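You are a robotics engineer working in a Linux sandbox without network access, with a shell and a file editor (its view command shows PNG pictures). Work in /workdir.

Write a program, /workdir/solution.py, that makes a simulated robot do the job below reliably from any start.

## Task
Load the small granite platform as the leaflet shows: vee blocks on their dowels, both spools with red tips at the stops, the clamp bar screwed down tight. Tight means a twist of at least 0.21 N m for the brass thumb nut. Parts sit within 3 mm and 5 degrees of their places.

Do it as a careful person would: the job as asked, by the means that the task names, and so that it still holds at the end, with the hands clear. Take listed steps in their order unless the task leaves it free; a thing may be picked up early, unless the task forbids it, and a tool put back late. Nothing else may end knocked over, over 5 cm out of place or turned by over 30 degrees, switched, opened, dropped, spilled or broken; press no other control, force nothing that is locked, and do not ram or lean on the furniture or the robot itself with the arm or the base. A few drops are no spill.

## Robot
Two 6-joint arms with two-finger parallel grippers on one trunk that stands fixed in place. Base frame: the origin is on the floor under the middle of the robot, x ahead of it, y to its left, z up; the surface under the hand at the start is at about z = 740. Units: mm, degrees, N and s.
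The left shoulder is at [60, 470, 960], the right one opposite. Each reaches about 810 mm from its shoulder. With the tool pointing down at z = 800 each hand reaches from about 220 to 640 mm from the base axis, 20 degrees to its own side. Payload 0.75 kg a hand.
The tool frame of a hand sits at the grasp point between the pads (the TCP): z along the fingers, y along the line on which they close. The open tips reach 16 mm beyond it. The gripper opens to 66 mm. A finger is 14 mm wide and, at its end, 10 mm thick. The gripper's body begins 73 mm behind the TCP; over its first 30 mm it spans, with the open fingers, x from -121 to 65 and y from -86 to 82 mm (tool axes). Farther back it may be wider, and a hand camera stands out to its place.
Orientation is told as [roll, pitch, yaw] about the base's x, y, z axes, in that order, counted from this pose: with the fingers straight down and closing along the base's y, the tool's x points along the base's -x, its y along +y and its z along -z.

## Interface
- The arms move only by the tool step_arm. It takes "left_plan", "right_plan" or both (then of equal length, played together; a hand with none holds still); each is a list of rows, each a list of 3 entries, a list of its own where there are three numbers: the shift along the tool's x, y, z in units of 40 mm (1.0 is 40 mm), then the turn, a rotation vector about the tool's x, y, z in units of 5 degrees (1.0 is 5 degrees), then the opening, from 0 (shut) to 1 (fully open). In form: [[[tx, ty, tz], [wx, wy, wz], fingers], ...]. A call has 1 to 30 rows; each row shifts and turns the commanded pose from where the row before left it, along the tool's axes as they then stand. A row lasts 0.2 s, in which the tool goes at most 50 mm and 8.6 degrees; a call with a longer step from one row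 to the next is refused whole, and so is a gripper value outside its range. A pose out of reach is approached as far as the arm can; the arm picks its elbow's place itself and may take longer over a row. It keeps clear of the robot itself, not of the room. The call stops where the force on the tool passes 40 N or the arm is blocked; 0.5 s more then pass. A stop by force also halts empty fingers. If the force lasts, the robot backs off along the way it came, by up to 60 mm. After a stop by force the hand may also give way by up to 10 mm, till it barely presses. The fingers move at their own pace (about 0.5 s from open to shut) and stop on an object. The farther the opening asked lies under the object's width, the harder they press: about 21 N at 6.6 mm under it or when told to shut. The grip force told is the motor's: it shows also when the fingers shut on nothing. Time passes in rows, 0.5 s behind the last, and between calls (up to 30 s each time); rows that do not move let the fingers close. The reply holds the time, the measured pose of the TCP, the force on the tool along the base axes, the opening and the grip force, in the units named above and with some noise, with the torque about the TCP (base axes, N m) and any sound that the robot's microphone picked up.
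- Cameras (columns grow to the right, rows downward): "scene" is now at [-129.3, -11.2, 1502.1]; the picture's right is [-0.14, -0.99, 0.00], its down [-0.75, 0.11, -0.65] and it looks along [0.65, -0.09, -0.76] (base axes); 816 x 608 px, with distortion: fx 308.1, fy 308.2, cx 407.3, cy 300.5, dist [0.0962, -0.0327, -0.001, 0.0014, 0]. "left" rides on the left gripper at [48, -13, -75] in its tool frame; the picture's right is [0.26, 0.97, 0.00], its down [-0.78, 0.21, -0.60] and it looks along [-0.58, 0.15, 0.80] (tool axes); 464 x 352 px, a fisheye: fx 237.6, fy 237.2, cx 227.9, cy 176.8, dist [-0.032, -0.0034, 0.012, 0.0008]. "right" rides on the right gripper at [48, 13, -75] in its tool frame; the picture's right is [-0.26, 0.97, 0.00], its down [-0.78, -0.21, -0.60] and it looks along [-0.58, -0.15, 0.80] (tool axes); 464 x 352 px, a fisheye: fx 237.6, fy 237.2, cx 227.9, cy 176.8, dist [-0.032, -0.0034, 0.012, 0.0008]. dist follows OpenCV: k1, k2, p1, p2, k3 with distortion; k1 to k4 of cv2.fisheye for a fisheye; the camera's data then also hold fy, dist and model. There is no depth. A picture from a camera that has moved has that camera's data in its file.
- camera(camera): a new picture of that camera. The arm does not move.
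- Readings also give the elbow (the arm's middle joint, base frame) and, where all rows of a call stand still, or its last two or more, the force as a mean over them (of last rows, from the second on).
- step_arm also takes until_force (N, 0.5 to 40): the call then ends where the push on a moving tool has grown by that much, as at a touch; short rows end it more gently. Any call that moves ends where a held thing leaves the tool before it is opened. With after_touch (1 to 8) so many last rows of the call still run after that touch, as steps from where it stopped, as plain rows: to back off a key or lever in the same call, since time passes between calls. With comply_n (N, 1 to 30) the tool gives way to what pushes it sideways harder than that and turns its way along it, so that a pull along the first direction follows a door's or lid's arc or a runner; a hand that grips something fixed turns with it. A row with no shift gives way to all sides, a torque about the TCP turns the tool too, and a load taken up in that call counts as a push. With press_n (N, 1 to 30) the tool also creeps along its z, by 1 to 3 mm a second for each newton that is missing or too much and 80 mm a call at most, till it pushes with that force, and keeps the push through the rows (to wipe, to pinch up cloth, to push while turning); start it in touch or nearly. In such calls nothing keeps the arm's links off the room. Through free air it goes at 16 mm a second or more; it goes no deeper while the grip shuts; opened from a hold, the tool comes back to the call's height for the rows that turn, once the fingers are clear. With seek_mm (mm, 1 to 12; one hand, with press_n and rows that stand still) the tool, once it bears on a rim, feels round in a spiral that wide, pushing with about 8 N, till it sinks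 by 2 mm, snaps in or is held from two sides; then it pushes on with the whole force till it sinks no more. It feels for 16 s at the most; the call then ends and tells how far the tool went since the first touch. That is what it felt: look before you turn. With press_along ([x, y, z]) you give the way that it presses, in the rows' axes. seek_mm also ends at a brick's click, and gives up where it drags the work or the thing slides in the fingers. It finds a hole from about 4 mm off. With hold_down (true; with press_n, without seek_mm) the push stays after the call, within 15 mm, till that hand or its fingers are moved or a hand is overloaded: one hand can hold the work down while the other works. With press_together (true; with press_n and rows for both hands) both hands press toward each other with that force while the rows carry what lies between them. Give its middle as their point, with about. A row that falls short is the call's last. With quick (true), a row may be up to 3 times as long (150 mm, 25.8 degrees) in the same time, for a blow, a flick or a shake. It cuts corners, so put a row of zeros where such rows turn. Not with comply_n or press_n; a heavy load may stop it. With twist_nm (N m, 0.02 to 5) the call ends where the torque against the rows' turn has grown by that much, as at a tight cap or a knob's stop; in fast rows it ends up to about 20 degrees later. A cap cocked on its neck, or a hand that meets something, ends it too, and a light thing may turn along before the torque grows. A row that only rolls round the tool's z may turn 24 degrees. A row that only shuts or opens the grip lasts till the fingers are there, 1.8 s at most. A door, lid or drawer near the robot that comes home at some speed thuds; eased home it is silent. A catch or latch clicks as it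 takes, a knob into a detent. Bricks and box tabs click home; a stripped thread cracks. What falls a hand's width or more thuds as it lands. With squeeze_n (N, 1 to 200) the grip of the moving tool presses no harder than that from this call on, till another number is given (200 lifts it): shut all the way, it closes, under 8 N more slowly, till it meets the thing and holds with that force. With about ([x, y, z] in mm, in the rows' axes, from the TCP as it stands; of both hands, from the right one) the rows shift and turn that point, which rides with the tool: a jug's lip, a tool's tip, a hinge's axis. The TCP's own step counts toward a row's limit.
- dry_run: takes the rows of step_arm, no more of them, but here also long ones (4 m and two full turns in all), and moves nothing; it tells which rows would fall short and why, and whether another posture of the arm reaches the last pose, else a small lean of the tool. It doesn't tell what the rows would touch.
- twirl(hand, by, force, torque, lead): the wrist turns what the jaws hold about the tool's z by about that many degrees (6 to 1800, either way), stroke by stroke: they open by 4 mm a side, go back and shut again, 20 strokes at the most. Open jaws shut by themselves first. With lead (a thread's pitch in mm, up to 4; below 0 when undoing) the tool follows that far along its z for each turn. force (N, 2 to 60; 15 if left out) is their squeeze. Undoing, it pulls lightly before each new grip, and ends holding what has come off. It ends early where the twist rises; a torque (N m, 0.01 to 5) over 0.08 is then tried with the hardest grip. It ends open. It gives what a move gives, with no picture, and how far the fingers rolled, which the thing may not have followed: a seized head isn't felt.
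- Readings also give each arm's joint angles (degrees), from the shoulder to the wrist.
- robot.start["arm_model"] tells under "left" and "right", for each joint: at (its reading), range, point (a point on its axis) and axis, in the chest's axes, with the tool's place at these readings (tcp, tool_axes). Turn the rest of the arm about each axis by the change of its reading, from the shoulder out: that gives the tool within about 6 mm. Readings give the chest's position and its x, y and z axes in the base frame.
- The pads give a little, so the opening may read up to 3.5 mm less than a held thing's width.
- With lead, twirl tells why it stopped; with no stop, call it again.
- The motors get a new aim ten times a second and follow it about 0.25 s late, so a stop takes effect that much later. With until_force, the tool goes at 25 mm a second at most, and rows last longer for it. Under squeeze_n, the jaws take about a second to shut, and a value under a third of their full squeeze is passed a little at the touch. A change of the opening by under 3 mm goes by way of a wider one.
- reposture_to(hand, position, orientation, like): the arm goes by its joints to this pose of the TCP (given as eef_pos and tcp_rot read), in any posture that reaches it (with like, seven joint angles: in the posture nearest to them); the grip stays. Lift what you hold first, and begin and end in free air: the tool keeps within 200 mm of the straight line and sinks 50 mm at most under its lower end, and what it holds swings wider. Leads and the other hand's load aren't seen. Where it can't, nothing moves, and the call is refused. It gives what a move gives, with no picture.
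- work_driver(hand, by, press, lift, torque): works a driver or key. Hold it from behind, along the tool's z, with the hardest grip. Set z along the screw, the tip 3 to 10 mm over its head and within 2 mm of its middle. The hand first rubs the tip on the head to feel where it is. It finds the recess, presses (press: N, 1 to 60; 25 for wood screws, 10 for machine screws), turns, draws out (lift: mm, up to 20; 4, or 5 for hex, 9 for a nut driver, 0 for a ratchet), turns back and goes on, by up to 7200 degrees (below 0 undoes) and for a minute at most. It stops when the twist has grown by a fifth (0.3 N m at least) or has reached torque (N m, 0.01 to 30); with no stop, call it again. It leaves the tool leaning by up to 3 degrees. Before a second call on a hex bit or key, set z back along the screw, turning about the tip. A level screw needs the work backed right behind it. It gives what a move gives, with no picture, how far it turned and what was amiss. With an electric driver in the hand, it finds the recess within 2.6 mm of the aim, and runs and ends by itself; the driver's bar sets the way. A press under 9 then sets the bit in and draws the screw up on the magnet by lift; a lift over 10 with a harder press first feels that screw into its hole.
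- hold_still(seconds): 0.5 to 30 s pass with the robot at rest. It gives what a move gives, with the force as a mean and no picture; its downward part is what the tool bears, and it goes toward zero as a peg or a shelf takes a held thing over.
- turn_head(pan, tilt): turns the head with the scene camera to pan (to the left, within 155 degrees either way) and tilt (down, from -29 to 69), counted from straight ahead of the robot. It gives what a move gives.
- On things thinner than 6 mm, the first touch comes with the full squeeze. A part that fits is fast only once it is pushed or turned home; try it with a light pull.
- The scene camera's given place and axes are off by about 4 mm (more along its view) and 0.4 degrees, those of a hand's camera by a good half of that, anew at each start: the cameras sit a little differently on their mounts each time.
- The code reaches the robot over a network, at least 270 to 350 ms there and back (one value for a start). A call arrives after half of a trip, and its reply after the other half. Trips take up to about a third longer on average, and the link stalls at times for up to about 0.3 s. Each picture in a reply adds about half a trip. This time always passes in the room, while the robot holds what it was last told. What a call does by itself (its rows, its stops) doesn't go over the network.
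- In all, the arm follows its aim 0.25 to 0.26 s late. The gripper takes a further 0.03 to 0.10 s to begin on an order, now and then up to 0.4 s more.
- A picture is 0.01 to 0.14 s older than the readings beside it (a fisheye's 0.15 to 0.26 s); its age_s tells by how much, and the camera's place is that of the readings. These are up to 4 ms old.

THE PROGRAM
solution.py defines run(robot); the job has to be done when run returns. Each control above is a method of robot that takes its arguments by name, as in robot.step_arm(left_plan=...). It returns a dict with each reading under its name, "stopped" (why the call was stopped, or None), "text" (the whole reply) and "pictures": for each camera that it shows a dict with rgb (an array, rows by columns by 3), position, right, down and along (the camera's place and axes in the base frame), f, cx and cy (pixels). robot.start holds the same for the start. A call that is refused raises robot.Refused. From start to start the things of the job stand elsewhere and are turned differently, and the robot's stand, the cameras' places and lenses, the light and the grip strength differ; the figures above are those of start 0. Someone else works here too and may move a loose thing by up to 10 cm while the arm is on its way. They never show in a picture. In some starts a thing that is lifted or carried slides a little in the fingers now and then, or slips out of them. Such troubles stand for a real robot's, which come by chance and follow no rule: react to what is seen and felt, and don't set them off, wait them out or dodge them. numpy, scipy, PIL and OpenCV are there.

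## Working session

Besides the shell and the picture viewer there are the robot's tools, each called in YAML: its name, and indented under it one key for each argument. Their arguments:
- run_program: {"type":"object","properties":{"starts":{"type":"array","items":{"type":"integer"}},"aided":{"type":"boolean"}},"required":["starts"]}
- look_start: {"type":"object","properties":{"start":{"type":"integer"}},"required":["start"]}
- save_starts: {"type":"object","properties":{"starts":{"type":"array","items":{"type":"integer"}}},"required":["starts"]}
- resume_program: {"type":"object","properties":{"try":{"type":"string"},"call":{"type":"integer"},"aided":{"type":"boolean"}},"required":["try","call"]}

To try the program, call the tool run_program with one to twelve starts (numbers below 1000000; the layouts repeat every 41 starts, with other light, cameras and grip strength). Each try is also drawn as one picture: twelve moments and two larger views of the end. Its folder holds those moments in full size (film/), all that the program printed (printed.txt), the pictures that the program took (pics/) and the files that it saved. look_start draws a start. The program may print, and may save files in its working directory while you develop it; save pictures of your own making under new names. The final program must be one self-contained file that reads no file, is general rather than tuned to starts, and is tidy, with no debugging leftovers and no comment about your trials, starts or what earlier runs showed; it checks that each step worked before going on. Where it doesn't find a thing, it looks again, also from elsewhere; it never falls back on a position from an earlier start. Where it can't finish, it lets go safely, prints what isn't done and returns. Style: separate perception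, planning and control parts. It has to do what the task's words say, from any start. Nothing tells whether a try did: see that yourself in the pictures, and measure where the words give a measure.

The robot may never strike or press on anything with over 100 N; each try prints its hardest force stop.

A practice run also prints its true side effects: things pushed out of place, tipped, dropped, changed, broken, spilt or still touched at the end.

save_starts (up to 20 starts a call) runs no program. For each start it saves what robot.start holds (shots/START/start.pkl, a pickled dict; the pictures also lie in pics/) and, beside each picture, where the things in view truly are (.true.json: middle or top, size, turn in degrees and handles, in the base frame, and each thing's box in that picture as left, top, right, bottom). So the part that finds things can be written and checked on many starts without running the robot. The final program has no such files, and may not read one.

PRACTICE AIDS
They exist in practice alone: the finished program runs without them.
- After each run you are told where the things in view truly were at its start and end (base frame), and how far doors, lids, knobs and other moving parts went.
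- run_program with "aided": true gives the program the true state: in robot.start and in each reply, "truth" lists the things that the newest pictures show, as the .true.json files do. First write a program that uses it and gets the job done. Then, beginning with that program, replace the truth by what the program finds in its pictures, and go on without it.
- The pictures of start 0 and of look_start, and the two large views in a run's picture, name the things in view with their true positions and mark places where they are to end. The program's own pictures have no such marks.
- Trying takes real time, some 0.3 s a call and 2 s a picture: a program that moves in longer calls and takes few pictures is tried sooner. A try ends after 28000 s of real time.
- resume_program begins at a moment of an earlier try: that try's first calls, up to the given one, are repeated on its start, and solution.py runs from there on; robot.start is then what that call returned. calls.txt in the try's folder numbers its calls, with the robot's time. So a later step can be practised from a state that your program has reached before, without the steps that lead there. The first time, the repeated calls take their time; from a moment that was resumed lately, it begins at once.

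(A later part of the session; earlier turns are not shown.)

```bash
cd /workdir; ls -la . src dev runs; cat src/a_geometry.py
```

```text
.:
total 48
drwxr-xr-x  8 agent agent 4096 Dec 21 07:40 .
drwxr-xr-x 22 root  root  4096 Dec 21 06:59 ..
drwxr-xr-x  2 agent agent 4096 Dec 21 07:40 dev
drwxr-xr-x  2 agent agent 4096 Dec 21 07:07 pics
drwxr-xr-x  7 agent agent 4096 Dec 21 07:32 runs
drwxr-xr-x 22 agent agent 4096 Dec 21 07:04 shots
-rw-r--r--  1 agent agent 9639 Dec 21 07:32 solution.py
drwxr-xr-x  2 agent agent 4096 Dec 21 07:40 src
drwxr-xr-x  3 agent agent 4096 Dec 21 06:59 start0

dev:
total 96
drwxr-xr-x 2 agent agent 4096 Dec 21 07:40 .
drwxr-xr-x 8 agent agent 4096 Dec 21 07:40 ..
-rw-r--r-- 1 agent agent 2952 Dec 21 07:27 ba.py
-rw-r--r-- 1 agent agent 2682 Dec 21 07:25 ba0.pkl
-rw-r--r-- 1 agent agent 3321 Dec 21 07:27 ba1.pkl
-rw-r--r-- 1 agent agent 3355 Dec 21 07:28 ba2.pkl
-rw-r--r-- 1 agent agent 3109 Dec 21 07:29 ba2.py
-rw-r--r-- 1 agent agent 2016 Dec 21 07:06 base.py
-rw-r--r-- 1 agent agent 1454 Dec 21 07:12 camlib.py
-rw-r--r-- 1 agent agent  953 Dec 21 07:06 e1.py
-rw-r--r-- 1 agent agent 1651 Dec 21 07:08 e2.py
-rw-r--r-- 1 agent agent 1547 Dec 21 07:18 e3.py
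-rw-r--r-- 1 agent agent 1555 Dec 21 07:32 e4.py
-rw-r--r-- 1 agent agent 5158 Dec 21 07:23 eng.py
-rw-r--r-- 1 agent agent 2015 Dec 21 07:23 fing.py
-rw-r--r-- 1 agent agent 1106 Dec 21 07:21 grip.py
-rw-r--r-- 1 agent agent 1371 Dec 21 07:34 kin.py
-rw-r--r-- 1 agent agent 5323 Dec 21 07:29 mod.py
-rw-r--r-- 1 agent agent  633 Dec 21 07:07 mont.py
-rw-r--r-- 1 agent agent 1666 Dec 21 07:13 platdist.py
-rw-r--r-- 1 agent agent  837 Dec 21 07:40 t1.py
-rw-r--r-- 1 agent agent  812 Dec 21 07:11 zoom.py

runs:
total 28
drwxr-xr-x 7 agent agent 4096 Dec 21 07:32 .
drwxr-xr-x 8 agent agent 4096 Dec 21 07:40 ..
drwxr-xr-x 3 agent agent 4096 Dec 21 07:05 002_start1
drwxr-xr-x 4 agent agent 4096 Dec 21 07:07 003_start0
drwxr-xr-x 4 agent agent 4096 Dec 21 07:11 004_start0
drwxr-xr-x 4 agent agent 4096 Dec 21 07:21 005_start0
drwxr-xr-x 4 agent agent 4096 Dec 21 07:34 006_start0

src:
total 36
drwxr-xr-x 2 agent agent  4096 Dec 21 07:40 .
drwxr-xr-x 8 agent agent  4096 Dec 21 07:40 ..
-rw-r--r-- 1 agent agent 11127 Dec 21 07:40 a_geometry.py
-rw-r--r-- 1 agent agent 14232 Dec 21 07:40 b_vision.py
"""Load the granite platform: four vee blocks, two spools, the clamp bar and two thumb nuts.

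Units are mm and radians unless a name says otherwise; poses are 4 x 4 matrices.
The file has five parts: models, perception, planning, control and the job itself.
"""
import re

import cv2
import numpy as np
from scipy.ndimage import map_coordinates
from scipy.spatial import ConvexHull
from scipy.spatial.transform import Rotation

inv = np.linalg.inv
norm = np.linalg.norm
rad = np.radians
deg = np.degrees


class Setback(Exception):
    """A step did not work out; the job looks again and plans anew."""


# ======================================================================================
# Models: poses, the shapes of the things, the arm
# ======================================================================================

def frame(rotation=None, position=(0, 0, 0)):
    pose = np.eye(4)
    if rotation is not None:
        pose[:3, :3] = rotation
    pose[:3, 3] = position
    return pose


def shift(*position):
    return frame(None, np.ravel(position))


def turn(axis, angle):
    """The pose that turns about the x, y or z axis (0, 1, 2)."""
    i, j = (axis + 1) % 3, (axis + 2) % 3
    pose = np.eye(4)
    pose[i, i] = pose[j, j] = np.cos(angle)
    pose[j, i] = np.sin(angle)
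    pose[i, j] = -pose[j, i]
    return pose


def twist(vector):
    """The pose with a shift (first three numbers) and a rotation vector (last three)."""
    return frame(Rotation.from_rotvec(vector[3:]).as_matrix(), vector[:3])


def untwist(pose):
    return np.r_[pose[:3, 3], Rotation.from_matrix(pose[:3, :3]).as_rotvec()]


def carry(pose, points):
    return np.asarray(points, float) @ pose[:3, :3].T + pose[:3, 3]


def unit(vectors):
    return vectors / np.maximum(norm(vectors, axis=-1, keepdims=True), 1e-12)


def least_turn(a, b):
    """The smallest rotation that takes direction a to direction b."""
    axis = np.cross(a, b)
    return twist(np.r_[0, 0, 0, unit(axis) * np.arctan2(norm(axis), np.dot(a, b))])


def turned_about(pose, rotation, point):
    return shift(point) @ rotation @ shift(-np.asarray(point)) @ pose


def between(a, b, count):
    """Poses on the straight way from a (left out) to b."""
    step = untwist(inv(a) @ b)
    return [a @ twist(step * k / count) for k in range(1, count + 1)]


def box(x0, x1, y0, y1, z0, z1):
    return np.array([(x, y, z) for x in (x0, x1) for y in (y0, y1) for z in (z0, z1)], float)


def cylinder(x, y, radius, z0, z1, sides=20):
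    angles = np.arange(sides) * 2 * np.pi / sides
    return np.array([(x + radius * np.cos(a), y + radius * np.sin(a), z) for z in (z0, z1) for a in angles])


class Solid:
    """A convex piece of one paint."""

    def __init__(self, corners, paint):
        self.corners, self.paint = np.asarray(corners, float), paint
        hull = ConvexHull(self.corners)
        _, first, face = np.unique(hull.equations.round(5) + 0.0, axis=0, return_index=True, return_inverse=True)
        face = face.ravel()
        self.planes = hull.equations[first]
        self.edges = np.array([(tri[(k + 1) % 3], tri[(k + 2) % 3], face[i], face[near[k]])
                               for i, (tri, near) in enumerate(zip(hull.simplices, hull.neighbors))
                               for k in range(3) if face[i] < face[near[k]]])
        self.middle = self.corners.mean(0)
        self.radius = norm(self.corners - self.middle, axis=1).max()


class Shape:
    """A rigid thing made of convex pieces."""

    def __init__(self, pieces):
        self.solids = [Solid(corners, paint) for corners, paint in pieces]
        self.corners = np.concatenate([s.corners for s in self.solids])
        self.ends = np.concatenate([s.corners[s.edges[:, :2]] for s in self.solids])
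        self.faces = np.concatenate([s.planes[s.edges[:, 2:]] for s in self.solids])
        owner = np.concatenate([[i] * len(s.edges) for i, s in enumerate(self.solids)])
        self.inside = np.array([s.middle for s in self.solids])[owner]
        self.paints = np.array([s.paint for s in self.solids])[owner]


TABLE_Z = 740.0
PLATE_Z = TABLE_Z + 62      # the platform's frame lies in the middle of the plate's top
SLOT = 38.0                 # the vee blocks stand this far from the middle, along x and y
DOWEL_TOP = 10.0
STUD_Y, POST_TOP, STUD_TOP = 88.0, 46.5, 72.0
STOP_X = 52.0
SPOOL_AXIS_Z = 32.0
BAR_TOP = 58.2


def platform_shape():
    pieces = [(box(-89.5, 89.5, -149.5, 149.5, -61.5, -13), 'granite'),
              (box(-67.5, 67.5, -114.8, 114.8, -13, -0.2), 'side'),
              (box(-67.5, 67.5, -114.8, 114.8, -0.2, 0), 'plate'),
              (box(-400, 100, -600, 600, -70, -62), 'table')]
    for b in (-1, 1):
        pieces += [(cylinder(0, b * STUD_Y, 7.9, 0, POST_TOP), 'post'),
                   (cylinder(0, b * STUD_Y, 3.9, POST_TOP, STUD_TOP - 0.3, 12), 'stud'),
                   (box(STOP_X + 0.3, 63.3, b * SLOT - 5.7, b * SLOT + 5.7, 0, 34.3), 'black')]
        for a in (-1, 1):
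            pieces.append((cylinder(a * 55.9, b * 102.9, 4.3, 0, 2.7, 10), 'black'))
            pieces += [(cylinder(a * SLOT, b * (SLOT + d), 2.9, 0, 9.2, 8), 'dowel') for d in (-22, 22)]
    return Shape(pieces)


def vee_shape():
    """Long side along x, origin in the middle of the underside."""
    pieces = [(box(-29, 29, -9, 9, 0, 9.8), 'blue')]
    for s in (-1, 1):
        horn = [(0, 5), (16, 5), (16, 29.7), (13.2, 29.7), (0, 16.5)]
        pieces += [([(s * x, y, z) for x, z in horn for y in (-9, 9)], 'blue'),
                   (cylinder(s * 22, 0, 3.4, 9.8, 9.82, 12), 'hole')]
    return Shape(pieces)


def spool_shape():
    """Axis along z, red tip up, origin in the middle."""
    steps = [(-50, -24, 11, 'steel'), (-24, -12, 8, 'steel'), (-12, 12, 11, 'steel'),
             (12, 24, 8, 'red'), (24, 42, 11, 'steel'), (42, 50, 11, 'red')]
    return Shape([(cylinder(0, 0, r, z0, z1), paint) for z0, z1, r, paint in steps])


def bar_shape():
    """Long side along x, origin under the middle of the pad."""
    return Shape([(box(-99.7, 99.7, -10.8, 10.8, 3, 15), 'orange'), (box(-60, 60, -9, 9, 0, 3), 'pad')]
                 + [(cylinder(s * STUD_Y, 0, 4.6, 15, 15.02, 14), 'hole') for s in (-1, 1)])


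def nut_shape():
    """Axis along z, origin under the hub."""
    return Shape([(cylinder(0, 0, 14.8, 4.8, 17, 28), 'brass'), (cylinder(0, 0, 8, 0, 4.8), 'brass'),
                  (cylinder(0, 0, 4.3, 17, 17.02, 14), 'hole')])


def pallet_shape():
    return Shape([(box(-75, 75, -35, 35, 0, 35), 'pallet')])


def finger_pieces(grow=0.0):
    """The finger on the tool's +y side with the gripper shut."""
    g = grow
    tip = [(x, y, 15.4 + g) for x in (8.4 + g, -1.5 - g) for y in (-g, 1 + g)]
    tip += [(x, y, -38.6) for x in (19 + g, -20.8 - g) for y in (4.9 - g, 22 + g)]
    outline = [(19.5 + (8.7 + g) * np.cos(a), -50.5 + (8.7 + g) * np.sin(a)) for a in rad(np.arange(-90, 61, 30))]
    outline += [(19 + g, -38.6), (-20.8 - g, -38.6), (-26 - g, -53), (-23 - g, -59.5)]
    root = [(x, y, z) for x, z in outline for y in ((15.4 - z) * 0.09 - g, 24.7 + g)]
    return [np.array(tip), np.array(root), box(-20 - g, 20 + g, 7 - g, 24.7 + g, -76, -59.5)]


def finger_shapes(grow):
    return {s: Shape([(corners * [1, s, 1], 'finger') for corners in finger_pieces(grow)]) for s in (-1, 1)}


PLATFORM = platform_shape()
PALLET = pallet_shape()
FINGERS, FINGER_COVER = finger_shapes(0.0), finger_shapes(1.0)
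FULL_OPENING = 66.0
PAD = np.array([3.0, 0.0, 8.0])     # the middle between the pads, in the tool frame


class Kinematics:
    """One arm; the joints are waist, shoulder, elbow, forearm roll, wrist pitch and tool roll."""

    UPPER, CRANK, FORE, HAND = 300.0, 60.0, 300.0, 199.7
    LOW, HIGH = rad([-170, -95, 12, -168, 12, -168]), rad([170, 68.5, 160, 168, 118, 168])

    def __init__(self, side):
        self.sign = 1 if side == 'right' else -1
        self.shoulder = np.array([60.0, -470.0 * self.sign, 960.0])

    def from_reading(self, angles):
        s = self.sign
        return rad(np.array(angles, float)[[0, 1, 3, 4, 5, 6]]) * [s, 1, 1, s, 1, s]

    def chain(self, q):
        """The tool's pose, and a point and the direction of each joint's axis."""
        waist = shift(self.shoulder) @ turn(2, q[0])
        elbow = waist @ turn(1, q[1]) @ shift(self.CRANK, 0, self.UPPER) @ turn(1, q[2])
        wrist = elbow @ shift(0, 0, self.FORE) @ turn(2, q[3])
        tool = wrist @ turn(1, q[4]) @ turn(2, q[5]) @ shift(0, 0, self.HAND)
        points = np.array([waist[:3, 3]] * 2 + [elbow[:3, 3]] + [wrist[:3, 3]] * 3)
        axes = np.array([waist[:3, 2], waist[:3, 1], waist[:3, 1], elbow[:3, 2], wrist[:3, 1], tool[:3, 2]])
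        return tool, points, axes

    def pose(self, q):
        return self.chain(q)[0]

    def jacobian(self, q):
        """The tool's shift and turn, in its own axes, for each joint."""
        tool, points, axes = self.chain(q)
        return np.c_[np.cross(axes, tool[:3, 3] - points) @ tool[:3, :3], axes @ tool[:3, :3]].T

    def load(self, q, payload=0.0):
        """The torque of gravity on each joint in N m."""
        tool, points, axes = self.chain(q)
        elbow, wrist = points[2], points[3]
        masses = [(0.8, (points[1] + 2 * elbow) / 3, 2), (0.32, (2 * elbow + wrist) / 3, 3),
                  (0.41, 0.15 * elbow + 0.85 * wrist, 4), (0.12, wrist + 45 * tool[:3, 2], 5),
                  (0.75, carry(tool, [-25, 0, -100]), 6), (payload, tool[:3, 3], 6)]
        torque = np.zeros(6)
        for mass, place, count in masses:
            arm = place - points[:count]
            torque[:count] += 9.81e-3 * mass * (arm[:, 0] * axes[:count, 1] - arm[:, 1] * axes[:count, 0])
        return torque

    def solve(self, poses):
        """Joint angles for one or many tool poses, and the reach that is left over in mm."""
        poses = np.asarray(poses)
        wrist = poses[..., :3, 3] - self.HAND * poses[..., :3, 2] - self.shoulder
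        upper, crank = np.hypot(self.UPPER, self.CRANK), np.arctan2(self.CRANK, self.UPPER)
        span = norm(wrist, axis=-1)
        bend = np.arccos(np.clip((span ** 2 - upper ** 2 - self.FORE ** 2) / (2 * upper * self.FORE), -1, 1))
        waist = np.arctan2(wrist[..., 1], wrist[..., 0])
        lift = (np.arctan2(np.hypot(wrist[..., 0], wrist[..., 1]), wrist[..., 2])
                - np.arctan2(self.FORE * np.sin(bend), upper + self.FORE * np.cos(bend)))
        cw, sw, cf, sf = np.cos(waist), np.sin(waist), np.cos(lift + bend), np.sin(lift + bend)
        forearm = np.stack([np.stack([cw * cf, sw * cf, -sf], -1), np.stack([-sw, cw, 0 * cw], -1),
                            np.stack([cw * sf, sw * sf, cf], -1)], -2)
        m = forearm @ poses[..., :3, :3]
        q = np.stack([waist, lift - crank, bend + crank, np.arctan2(m[..., 1, 2], m[..., 0, 2]),
                      np.arccos(np.clip(m[..., 2, 2], -1, 1)), np.arctan2(m[..., 2, 1], -m[..., 2, 0])], -1)
        return q, upper + self.FORE - span

    def leeway(self, q):
        """How far the joints are from their limits."""
        return np.minimum(q - self.LOW, self.HIGH - q).min(-1)
```

```bash
cd /workdir; cat src/b_vision.py; cat dev/t1.py; cat dev/base.py
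```

```text
# ======================================================================================
# Perception
# ======================================================================================

class Picture:
    """A camera's picture with its lens; `pose` is the camera's place as the robot tells it."""

    def __init__(self, data):
        self.rgb = np.asarray(data['rgb'])[..., :3]
        self.size = np.array(self.rgb.shape[1::-1])
        self.focal = np.array([data['f'], data.get('fy', data['f'])], float)
        self.centre = np.array([data['cx'], data['cy']], float)
        self.fisheye = data.get('model') == 'fisheye'
        self.lens = np.r_[np.asarray(data.get('dist', ()), float), np.zeros(5)][:4 if self.fisheye else 5]
        u, _, v = np.linalg.svd(np.array([data['right'], data['down'], data['along']], float).T)
        self.pose = frame(u @ v, data['position'])
        self.channels = self._channels()

    def _channels(self):
        """Brightness and colour contrasts, after making the bright grey surroundings neutral."""
        rgb = self.rgb.astype(np.float32)
        some = rgb[::4, ::4].reshape(-1, 3)
        light = some.mean(1)
        plain = some[(light > np.percentile(light, 55)) & (some.max(1) < 252) & (np.ptp(some, axis=1) < 0.3 * light)]
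        grey = np.median(plain, axis=0) if len(plain) > 50 else np.full(3, 200.0, np.float32)
        r, g, b = np.moveaxis(rgb * (150 / np.maximum(grey, 20)), -1, 0)
        return {'light': (r + g + b) / 3, 'blue': b - r, 'orange': r - b, 'brass': (r + g) / 2 - b, 'red': r - g}

    def mask(self, paint):
        """The pixels that show a paint."""
        if 'is ' + paint not in self.channels:
            light, warm, red = (cv2.GaussianBlur(self.channels[c], (0, 0), 0.6) for c in ('light', 'orange', 'red'))
            hue = red / np.maximum(warm, 1)
            vivid = warm > 12 + 0.2 * light
            self.channels['is ' + paint] = {'blue': -warm > 11 + 0.19 * light, 'brass': vivid & (hue < 0.42),
                                            'orange': vivid & (hue >= 0.42) & (hue < 0.8),
                                            'red': vivid & (hue >= 0.8)}[paint]
        return self.channels['is ' + paint]

    def pixels(self, points):
        """Where points, given in the camera's frame, are seen."""
        k = self.lens
        if self.fisheye:
            off = np.hypot(points[..., 0], points[..., 1]) + 1e-12
            angle = np.arctan2(off, points[..., 2])
            a2 = angle * angle
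            flat = points[..., :2] * (angle * (1 + a2 * (k[0] + a2 * (k[1] + a2 * (k[2] + a2 * k[3])))) / off)[..., None]
        else:
            x, y = (np.clip(points[..., i] / np.maximum(points[..., 2], 1e-3), -1.7, 1.7) for i in (0, 1))
            r2 = x * x + y * y
            gain = 1 + r2 * (k[0] + r2 * (k[1] + r2 * k[4]))
            flat = np.stack([x * gain + 2 * k[2] * x * y + k[3] * (r2 + 2 * x * x),
                             y * gain + k[2] * (r2 + 2 * y * y) + 2 * k[3] * x * y], -1)
        return flat * self.focal + self.centre

    def rays(self, pixels):
        pixels = np.asarray(pixels, float).reshape(-1, 1, 2)
        matrix = np.array([[self.focal[0], 0, self.centre[0]], [0, self.focal[1], self.centre[1]], [0, 0, 1]])
        undo = cv2.fisheye.undistortPoints if self.fisheye else cv2.undistortPoints
        flat = undo(pixels, matrix, self.lens).reshape(-1, 2)
        return unit(np.c_[flat, np.ones(len(flat))])

    def shows(self, pixels, border=4):
        inside = ((pixels > border) & (pixels < self.size - 1 - border)).all(-1)
        return inside & (norm(pixels - self.centre, axis=-1) < self.size[0] / 2 - border) if self.fisheye else inside

    def sample(self, image, pixels):
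        return map_coordinates(image, [pixels[..., 1], pixels[..., 0]], order=1, mode='nearest')


def cast(bodies, rays):
    """Distance and paint of the first thing on each ray; bodies are (shape, pose in the camera's frame)."""
    depth, paint = np.full(len(rays), np.inf), np.full(len(rays), 'none', dtype='U8')
    for shape, pose in bodies:
        eye, ways = -pose[:3, 3] @ pose[:3, :3], rays @ pose[:3, :3]
        for solid in shape.solids:
            to = solid.middle - eye
            near = np.nonzero(to @ to - (ways @ to) ** 2 <= solid.radius ** 2)[0]
            if not len(near):
                continue
            slope = ways[near] @ solid.planes[:, :3].T
            reach = -(solid.planes[:, :3] @ eye + solid.planes[:, 3]) / np.where(np.abs(slope) < 1e-12, 1e-12, slope)
            enter = np.where(slope < 0, reach, -np.inf).max(1)
            hit = (enter <= np.where(slope >= 0, reach, np.inf).min(1)) & (enter > 0) & (enter < depth[near])
            depth[near[hit]], paint[near[hit]] = enter[hit], solid.paint
    return depth, paint


def edge_rule(inner, outer):
    """The channel in which an outline shows, the sign of its step (0: either) and the least step."""
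    colours = ('blue', 'orange', 'brass', 'red')
    if inner in colours:
        return inner, 1, 7
    if inner == 'hole':
        return ('blue', -1, 6) if outer == 'blue' else ('light', -1, 8)
    if inner == 'steel' and outer in colours:
        return outer, -1, 7
    if outer == 'finger':
        return ('light', 1, 12) if inner == 'steel' else None
    if inner == 'plate' and outer in ('granite', 'side'):
        return 'light', 1, 12
    if outer in ('plate', 'table', 'none'):
        if inner in ('black', 'granite', 'pallet', 'finger'):
            return 'light', -1, 14
        if inner in ('post', 'stud', 'dowel', 'steel'):
            return 'light', 0, 10
    if inner in ('post', 'stud', 'steel') and outer in ('granite', 'side', 'pallet', 'black'):
        return 'light', 1, 12
    return None


def outline(picture, shape, pose, others, spacing):
    """Points on a shape's visible outlines: in its frame, in the picture, their normals, the paints on both sides."""
    eye = -pose[:3, 3] @ pose[:3, :3]
    front = shape.faces[..., :3] @ eye + shape.faces[..., 3] > 0
    edges = np.nonzero((front[:, 0] != front[:, 1]) & (shape.paints != 'table'))[0]
    ends = picture.pixels(carry(pose, shape.ends[edges]))
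    counts = np.clip(norm(ends[:, 0] - ends[:, 1], axis=1) / spacing + 0.8, 0, 70).astype(int)
    share = (np.arange(counts.sum()) - np.repeat(np.cumsum(counts) - counts, counts) + 0.5) / np.repeat(counts, counts)
    edges = np.repeat(edges, counts)
    along = shape.ends[edges, 1] - shape.ends[edges, 0]
    points = shape.ends[edges, 0] + along * share[:, None]
    seen, along = carry(pose, points), along @ pose[:3, :3].T
    rays, pixels = unit(seen), picture.pixels(seen)
    out = unit(np.cross(seen, along))
    out *= -np.sign((out * carry(pose, shape.inside[edges])).sum(1))[:, None]
    normals = unit(picture.pixels(seen + along * 1e-3) - pixels)[:, ::-1] * [1, -1]
    normals *= np.sign(((picture.pixels(rays + out * 1e-3) - pixels) * normals).sum(1))[:, None]
    probes = unit(np.concatenate([rays + out * k / picture.focal[0] for k in (0.05, 2.0, -1.2)]))
    depth, paint = (a.reshape(3, -1) for a in cast([(shape, pose)] + list(others), probes))
    inner = shape.paints[edges]
    good = (picture.shows(pixels) & (rays[:, 2] > 0.3) & (depth[0] > norm(seen, axis=1) - 0.7)
            & (paint[0] == paint[1]) & (paint[2] == inner) & (paint[0] != inner))
    good &= np.array([edge_rule(a, b) is not None for a, b in zip(inner, paint[0])], bool)
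    return points[good], pixels[good], normals[good], inner[good], paint[0][good]


def find_edges(picture, pixels, normals, inner, outer, reach):
    """How far along each normal the picture shows the expected edge (nan where it does not)."""
    offsets = np.full(len(pixels), np.nan)
    steps = np.arange(-reach - 1.5, reach + 1.6, 0.5)
    places = steps[2:-2]
    for pair in set(zip(inner, outer)):
        channel, sign, least = edge_rule(*pair)
        these = (inner == pair[0]) & (outer == pair[1])
        normal = normals[these][:, None, None]
        grid = (pixels[these][:, None, None] + normal * steps[:, None, None]
                + normal[..., ::-1] * [1, -1] * np.array([[-1.0], [0], [1]]))
        profile = picture.sample(picture.channels[channel], grid).mean(2)
        drop = profile[:, :-4] - profile[:, 4:]
        drop = drop * sign if sign else np.abs(drop)
        before, peak, after = drop[:, :-2], drop[:, 1:-1], drop[:, 2:]
        merit = np.where((peak >= before) & (peak >= after) & (peak > least),
                         np.sqrt(np.abs(peak)) * (1 - 0.5 * (places[1:-1] / reach) ** 2), 0)
        at = np.arange(len(merit)), merit.argmax(1)
        fine = 0.25 * (before[at] - after[at]) / np.minimum(before[at] - 2 * peak[at] + after[at], -1e-6)
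        offsets[these] = np.where(merit[at] > 0, places[1:-1][at[1]] + fine, np.nan)
    return offsets


class Fit:
    """A shape's pose in the camera's frame, fitted to the picture's edges.

    The pose may shift and turn in the frame `pivot`, by about `spread` (three mm, three degrees).
    `share` of the outline was found where the fit has it; `doubt` is the spread that is left.
    """

    EDGE_NOISE = 0.6

    def __init__(self, picture, shape, pose, others, pivot, spread, reaches=(8, 5, 3, 2), spacing=3.0):
        spread = np.r_[spread[:3], rad(spread[3:])]
        rest, change = inv(pivot) @ pose, np.zeros(6)
        self.pose, self.share, self.count, self.doubt = pose, 0.0, 0, spread
        self.weight = np.zeros((6, 6))
        for reach in reaches:
            points, pixels, normals, inner, outer = outline(picture, shape, self.pose, others, spacing)
            offsets = find_edges(picture, pixels, normals, inner, outer, reach)
            found = np.isfinite(offsets)
            if found.sum() < 6:
                self.share = 0.0
                return
            points, normals = carry(rest, points[found]), normals[found]
            aims = pixels[found] + normals * offsets[found, None]
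            for scale in reach * np.array([0.6, 0.4, 0.3, 0.25, 0.25]):
                turned = points @ twist(change)[:3, :3].T
                seen = carry(pivot, turned + change[:3])
                now = picture.pixels(seen)
                misses = ((now - aims) * normals).sum(1)
                slope = np.stack([((picture.pixels(seen + pivot[:3, i] * 0.01) - now) * normals).sum(1) * 100
                                  for i in range(3)], 1)
                slope = np.c_[slope, np.cross(turned, slope)]
                trust = 1 / (1 + (misses / scale) ** 2) ** 1.5 / max(self.EDGE_NOISE, scale) ** 2
                self.weight = slope.T @ (slope * trust[:, None])
                total = self.weight + np.diag(spread ** -2.0)
                change = change - np.linalg.solve(total, slope.T @ (trust * misses) + change / spread ** 2)
            self.pose = pivot @ twist(change) @ rest
            self.count = int((np.abs(misses) < 0.9).sum())
            self.share, self.doubt = self.count / len(found), np.sqrt(np.diag(inv(total)))
        self.change = change


def finger_bodies(mount, opening, shapes=FINGER_COVER):
    """The fingers as their own camera sees them; `mount` is the tool's pose in the camera's frame."""
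    return [(shapes[s], mount @ shift(0, s * opening / 2, 0)) for s in (-1, 1)]


def rim(half_x, half_y, z, count=14):
    """Points round a rectangle: near side, far side, right side, left side."""
    t = np.linspace(-1, 1, count)
    one = np.ones(count)
    return np.concatenate([np.c_[x * half_x, y * half_y, z * one] for x, y in ((-one, t), (one, t), (t, -one), (t, one))])


def find_platform(picture):
    """The platform's pose in the scene picture: a bright plate on a dark slab. None if it is not there."""
    light = np.minimum(cv2.GaussianBlur(picture.channels['light'], (0, 0), 0.7) / 150, 0.7)
    groups = [(rim(62, 108, 0), 1), (np.delete(rim(79, 130, -12), np.s_[14:28], 0), -1),
              (rim(104, 150, -62)[:14], 0.5), (rim(90, 140, -45)[:14], -0.5)]
    grid = np.stack(np.meshgrid(np.arange(380, 760, 5.0), np.arange(-300, 320, 5.0), [PLATE_Z]), -1).reshape(-1, 1, 3)
    best, pose = 0.35, None
    for yaw in rad(np.arange(-21, 22, 3)):
        score = sum(weight * picture.sample(light, picture.pixels(
            carry(inv(picture.pose), grid + carry(turn(2, yaw), points)))).mean(1) for points, weight in groups)
        if score.max() > best:
            best, pose = score.max(), shift(grid[score.argmax()]) @ turn(2, yaw)
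    if pose is None:
        return None
    seen = inv(picture.pose) @ pose
    fit = Fit(picture, PLATFORM, seen, [], seen, [6, 6, 0.01, 0.01, 0.01, 3], (3, 2, 2))
    return picture.pose @ fit.pose if fit.share > 0.3 else None


def register_platform(picture, guess, mount, others):
    """Fit the platform in a hand's picture whose camera pose may be several degrees off."""
    coarse = np.stack(np.meshgrid(*(np.arange(0, n, 2.0) for n in picture.size)), -1)
    hidden = np.isfinite(cast(others, picture.rays(coarse))[0]).reshape(coarse.shape[:2]) | ~picture.shows(coarse)
    hidden = cv2.resize(hidden.astype(np.uint8), tuple(picture.size), interpolation=cv2.INTER_NEAREST)
    tone = np.where(cv2.dilate(hidden, np.ones((9, 9))) > 0, 0, np.clip((picture.channels['light'] - 90) / 30, -1, 1))
    tone = cv2.GaussianBlur(tone.astype(np.float32), (0, 0), 2)
    points = carry(inv(mount) @ guess, np.r_[rim(62, 109, 0), rim(79, 128, -12), rim(100, 162, -12)])
    signs = np.repeat([1.0, -1.0, 0.5], len(points) // 3)
    spread = np.r_[7, 7, 7, rad([3.5] * 3)]
    tries = np.random.default_rng(0).normal(size=(6000, 6))
    moved = np.einsum('nij,kj->nki', Rotation.from_rotvec(tries[:, 3:] * spread[3:]).as_matrix(), points)
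    pixels = picture.pixels(carry(mount, moved + (tries * spread)[:, None, :3]))
    score = (picture.sample(tone, pixels) * picture.shows(pixels) * signs).mean(1) - 0.002 * (tries ** 2).sum(1)
    fits = []
    for k in np.argsort(-score)[:6]:
        start = mount @ twist(tries[k] * spread) @ inv(mount) @ guess
        fits.append(Fit(picture, PLATFORM, start, others, mount, [10, 10, 10, 4, 4, 4], (10, 7, 5, 3, 2), 4.0))
        if fits[-1].share > 0.75:
            break
    return max(fits, key=lambda fit: fit.share)
import sys,time,pickle;sys.path.insert(0,'dev')
exec(open('src/a_geometry.py').read()+open('src/b_vision.py').read())
import mod
for s in range(20):
    t=time.time();p=Picture(pickle.load(open(f'shots/{s}/start.pkl','rb'))['pictures']['scene']);P=find_platform(p)
    print(s,None if P is None else (P[:3,3].round(1),deg(untwist(P)[5]).round(1)),round(time.time()-t,1),end='; ')
W=shift(502,-39,802)
for c,r,l in pickle.load(open('runs/004_start0/log.pkl','rb'))[5:17]:
    t=time.time();p=Picture(r['pictures'][c]);tool=frame(mod.rpy2R(l[c+'_tcp_rot']),l[c+'_eef_pos']);M=inv(p.pose)@tool
    f=register_platform(p,inv(p.pose)@W,M,finger_bodies(M@shift(3.6,.5,-1.7),66));e=untwist(inv(tool)@W@inv(f.pose)@M)
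    print('\n',round(f.share,2),f.count,e[:3].round(1),deg(e[3:]).round(1),f.doubt[:3].round(2),round(time.time()-t,1),end='')
import numpy as np, cv2, pickle, math
from scipy.spatial.transform import Rotation as Rot
R0=np.diag([-1.,1.,-1.])
def rpy2R(r): return Rot.from_euler('xyz',r,degrees=True).as_matrix()@R0
def R2rpy(R): return Rot.from_matrix(R@R0.T).as_euler('xyz',degrees=True)
def Rz(a): return Rot.from_euler('z',a,degrees=True).as_matrix()
def Ry(a): return Rot.from_euler('y',a,degrees=True).as_matrix()
def Rx(a): return Rot.from_euler('x',a,degrees=True).as_matrix()
class X:
    def __init__(s,robot):
        s.r=robot; s.last=robot.start; s.log=[]
        s.cmd={h:s.pose(h) for h in ('left','right')}
        s.g={'left':1.0,'right':1.0}
    def pose(s,h): return np.array(s.last[h+'_eef_pos']),rpy2R(s.last[h+'_tcp_rot'])
    def rows(s,h,p,R,n=None,step=40,ang=8,g=None):
        p0,Ra=s.cmd[h]
        rv=Rot.from_matrix(Ra.T@R).as_rotvec(degrees=True)
        if n is None: n=max(1,int(np.ceil(max(np.linalg.norm(p-p0)/step,np.linalg.norm(rv)/ang))))
        if g is not None: s.g[h]=g
        out=[];Rc=Ra
        for i in range(n):
            out.append([list(map(float,Rc.T@(p-p0)/n/40)),list(map(float,rv/n/5)),s.g[h]])
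            Rc=Rc@Rot.from_rotvec(rv/n,degrees=True).as_matrix()
        return out
    def move(s,h,p,R,step=40,g=None,**kw):
        p=np.array(p,float)
        rows=s.rows(h,p,R,step=step,g=g)
        for i in range(0,len(rows),30):
            s.last=s.r.step_arm(**{h+'_plan':rows[i:i+30]},**kw)
        s.cmd[h]=(p,R)
        s.rep(h)
        return s.last
    def rep(s,h):
        q,Rq=s.pose(h);p,R=s.cmd[h]
        print(h,'t',s.last['clock'],'cmd',p.round(1),R2rpy(R).round(1),'err',(q-p).round(1),Rot.from_matrix(Rq@R.T).as_rotvec(degrees=True).round(1),'F',s.last[h+'_ft_force'],'T',s.last[h+'_ft_torque'],'op',s.last[h+'_opening'],s.last['stopped'],list(s.last.get('pictures',{})),s.last[h+'_joint angles'])
    def cam(s,c):
        r=s.r.camera(camera=c); s.log.append((c,r,dict(s.last,pictures=None)))
        return r
    def save(s): pickle.dump(s.log,open('log.pkl','wb'))
```

```bash
cd /workdir; cat dev/e4.py; cat dev/mont.py dev/zoom.py; ls shots/18 shots/18/pics; cat shots/18/pics/*scene*.true.json | head -80; ls runs/006_start0; cat runs/006_start0/calls.txt | head
```

```text
def run(robot):
    x=X(robot);h='right';out=[]
    x.move('left',[300,400,1000],rpy2R([0,0,0]))
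    def goq(q,n=1,still=0,tag=''):
        T=fk(h,q);x.last=robot.step_arm(right_plan=x.rows(h,T[:3,3],T[:3,:3],n=n)+[[[0,0,0],[0,0,0],1.]]*still);x.cmd[h]=(T[:3,3],T[:3,:3])
        out.append((tag,q.copy(),dict(x.last,pictures=None,truth=None)))
    for k,q0 in enumerate(([20,55,80,10,55,20],[25,15,135,0,35,30])):
        q0=np.radians(q0);q0[1]-=.25*(k==0);goq(q0,25,3,'go')
        q=q0.copy()
        for s in [1]*8+[-1]*14+[1]*10:
            q=q+s*np.radians(.25);goq(q,1,0,'st%d'%k)
        for _ in range(2):
            x.last=robot.hold_still(seconds=5);out.append(('hold',q.copy(),dict(x.last,pictures=None,truth=None)))
        for s in (-4,-4,4,4):
            q=q+s*np.radians(1);goq(q,2,0,'big');goq(q,1,2,'wait')
    x.move(h,[500,-400,850],rpy2R([0,0,0]));x.move(h,[540,-400,800],rpy2R([0,0,0]),g=0)
    p=np.array([540,-400,740.])
    x.last=robot.step_arm(right_plan=x.rows(h,p,R0,n=20),until_force=8);print(x.last['text']);x.rep(h)
    x.last=robot.hold_still(seconds=2);x.rep(h)
    for d in [.05]*5+[-.05]*10+[-.25]*3:
        x.last=robot.step_arm(right_plan=[[[0,0,d],[0,0,0],0]]);print(d*40,x.last['right_eef_pos'],x.last['right_tcp_rot'],x.last['right_ft_force'],x.last['stopped'])
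    r=robot.reposture_to(hand=h,position=[540,-400,850],orientation=[0,0,0]);print(r['right_eef_pos'],r['right_tcp_rot'],r['clock'],r['stopped'])
    print(robot.dry_run(right_plan=[[[-5,0,0],[0,0,0],1]]))
    pickle.dump(out,open('fr.pkl','wb'))
import sys
from PIL import Image, ImageDraw
def mont(files,out,cols=3,scale=1.4,rot=True):
    ims=[Image.open(f).convert('RGB') for f in files]
    if rot: ims=[i.rotate(180) for i in ims]
    w,h=int(ims[0].width*scale),int(ims[0].height*scale)
    W=Image.new('RGB',(w*cols,h*((len(ims)+cols-1)//cols)))
    for k,i in enumerate(ims):
        i=i.resize((w,h),Image.LANCZOS); ImageDraw.Draw(i).text((3,3),files[k].split('/')[-1],fill=(255,255,0))
        W.paste(i,((k%cols)*w,(k//cols)*h))
    W.save(out)
if __name__=='__main__':
    mont(sys.argv[4:],'/workdir/pics/m.png',int(sys.argv[1]),float(sys.argv[2]),sys.argv[3]=='1')
import sys
from PIL import Image, ImageDraw
def zoom(f,box,s,grid=10):
    im=Image.open(f).convert('RGB') if isinstance(f,str) else Image.fromarray(f)
    im=im.crop(box).resize((int((box[2]-box[0])*s),int((box[3]-box[1])*s)),Image.BICUBIC)
    d=ImageDraw.Draw(im)
    if grid:
        for x in range((box[0]//grid+1)*grid,box[2],grid):
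            X=(x-box[0]+.5)*s; d.line([X,0,X,6],fill=(255,255,0)); 
            if x%(2*grid)==0: d.text((X-8,8),str(x),fill=(255,255,0))
        for y in range((box[1]//grid+1)*grid,box[3],grid):
            Y=(y-box[1]+.5)*s; d.line([0,Y,6,Y],fill=(255,255,0)); 
            if y%(2*grid)==0: d.text((8,Y-5),str(y),fill=(255,255,0))
    return im
if __name__=='__main__':
    zoom(sys.argv[1],tuple(map(int,sys.argv[2:6])),float(sys.argv[6])).save('/workdir/pics/m.png')
shots/18:
pics
start.pkl

shots/18/pics:
000_left.json
000_left.png
000_left.true.json
000_right.json
000_right.png
000_right.true.json
000_scene.json
000_scene.png
000_scene.true.json
{"time_s": 0.0, "things": [{"name": "blue vee block", "centre": [364.0, 433.0, 755.0], "size": [58.0, 18.0, 30.0], "yaw": 118.0, "tilt": 0, "foot_top_z": [740.0, 770.0], "box": [198, 325, 228, 347]}, {"name": "blue vee block", "centre": [322.0, 217.0, 755.0], "size": [58.0, 18.0, 30.0], "yaw": -14.0, "tilt": 0, "foot_top_z": [740.0, 770.0], "box": [299, 341, 318, 368]}, {"name": "blue vee block", "centre": [558.0, 233.0, 755.0], "size": [58.0, 18.0, 30.0], "yaw": -164.0, "tilt": 0, "foot_top_z": [740.0, 770.0], "box": [311, 261, 322, 283]}, {"name": "blue vee block", "centre": [438.0, 298.0, 755.0], "size": [58.0, 18.0, 30.0], "yaw": -169.0, "tilt": 0, "foot_top_z": [740.0, 770.0], "box": [275, 298, 287, 323]}, {"name": "red-tipped spool", "centre": [338.0, 135.0, 803.0], "size": [22.0, 22.0, 100.0], "yaw": -89.0, "tilt": 0, "foot_top_z": [753.0, 853.0], "box": [336, 315, 351, 345]}, {"name": "red-tipped spool", "centre": [339.0, 65.0, 803.0], "size": [22.0, 22.0, 100.0], "yaw": -89.0, "tilt": 0, "foot_top_z": [753.0, 853.0], "box": [370, 315, 384, 345]}, {"name": "orange clamp bar", "centre": [351.0, -220.0, 747.0], "size":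 [200.0, 22.0, 15.0], "yaw": 126.0, "tilt": 0, "foot_top_z": [740.0, 755.0], "box": [470, 317, 545, 371]}, {"name": "brass thumb nut", "centre": [469.0, -185.0, 748.0], "size": [30.0, 30.0, 17.0], "yaw": -55.0, "tilt": 0, "foot_top_z": [740.0, 757.0], "box": [480, 294, 492, 307]}, {"name": "brass thumb nut", "centre": [343.0, -365.0, 748.0], "size": [30.0, 30.0, 17.0], "yaw": -176.0, "tilt": 0, "foot_top_z": [740.0, 757.0], "box": [569, 339, 585, 354]}, {"name": "twin spool pallet", "centre": [338.0, 100.0, 757.0], "size": [150.0, 70.0, 35.0], "yaw": -89.0, "tilt": 0, "foot_top_z": [740.0, 775.0], "box": [326, 326, 397, 363]}]}calls.txt
film
film.png
fr.pkl
pics
printed.txt
solution.py
1 2.1 s step_arm
2 8.6 s step_arm
3 9.6 s step_arm
4 10.7 s step_arm
5 11.7 s step_arm
6 12.7 s step_arm
7 13.8 s step_arm
8 14.9 s step_arm
9 16.0 s step_arm
10 17.0 s step_arm
```

look_start:
  start: 18

```text
clock: 0.0
left_eef_pos: [315.7, 161.4, 1051.9]
left_tcp_rot: [0.5, 0.4, 0.0]
left_ft_force: [-0.5, -0.1, -0.1]
left_ft_torque: [0.02, -0.04, 0.03]
left_opening: 65.8
left_grasp_force: 0.1
left_joint angles: [50.4, 8.5, 0.0, 80.8, 0.0, 91.3, 50.3]
left_elbow: [124.7, 389.8, 1247.7]
right_eef_pos: [333.4, -118.9, 1042.2]
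right_tcp_rot: [-0.5, 0.3, 0.0]
right_ft_force: [-0.5, 0.2, 0.8]
right_ft_torque: [0.01, -0.02, 0.01]
right_opening: 66.0
right_grasp_force: 0.1
right_joint angles: [52.1, 17.6, 0.0, 69.7, -0.1, 93.3, 52.1]
right_elbow: [150.8, -350.8, 1229.3]
chest position: [-0.1, 0.0, 960.0]
chest axes: [[1.0, 0.0, 0.0], [0.0, 1.0, 0.0], [0.0, 0.0, 1.0]]
head pan, tilt: [0.1, 51.6]
pictures: runs/007_start18/pics/000_scene.png, runs/007_start18/pics/000_right.png, runs/007_start18/pics/000_left.png
```

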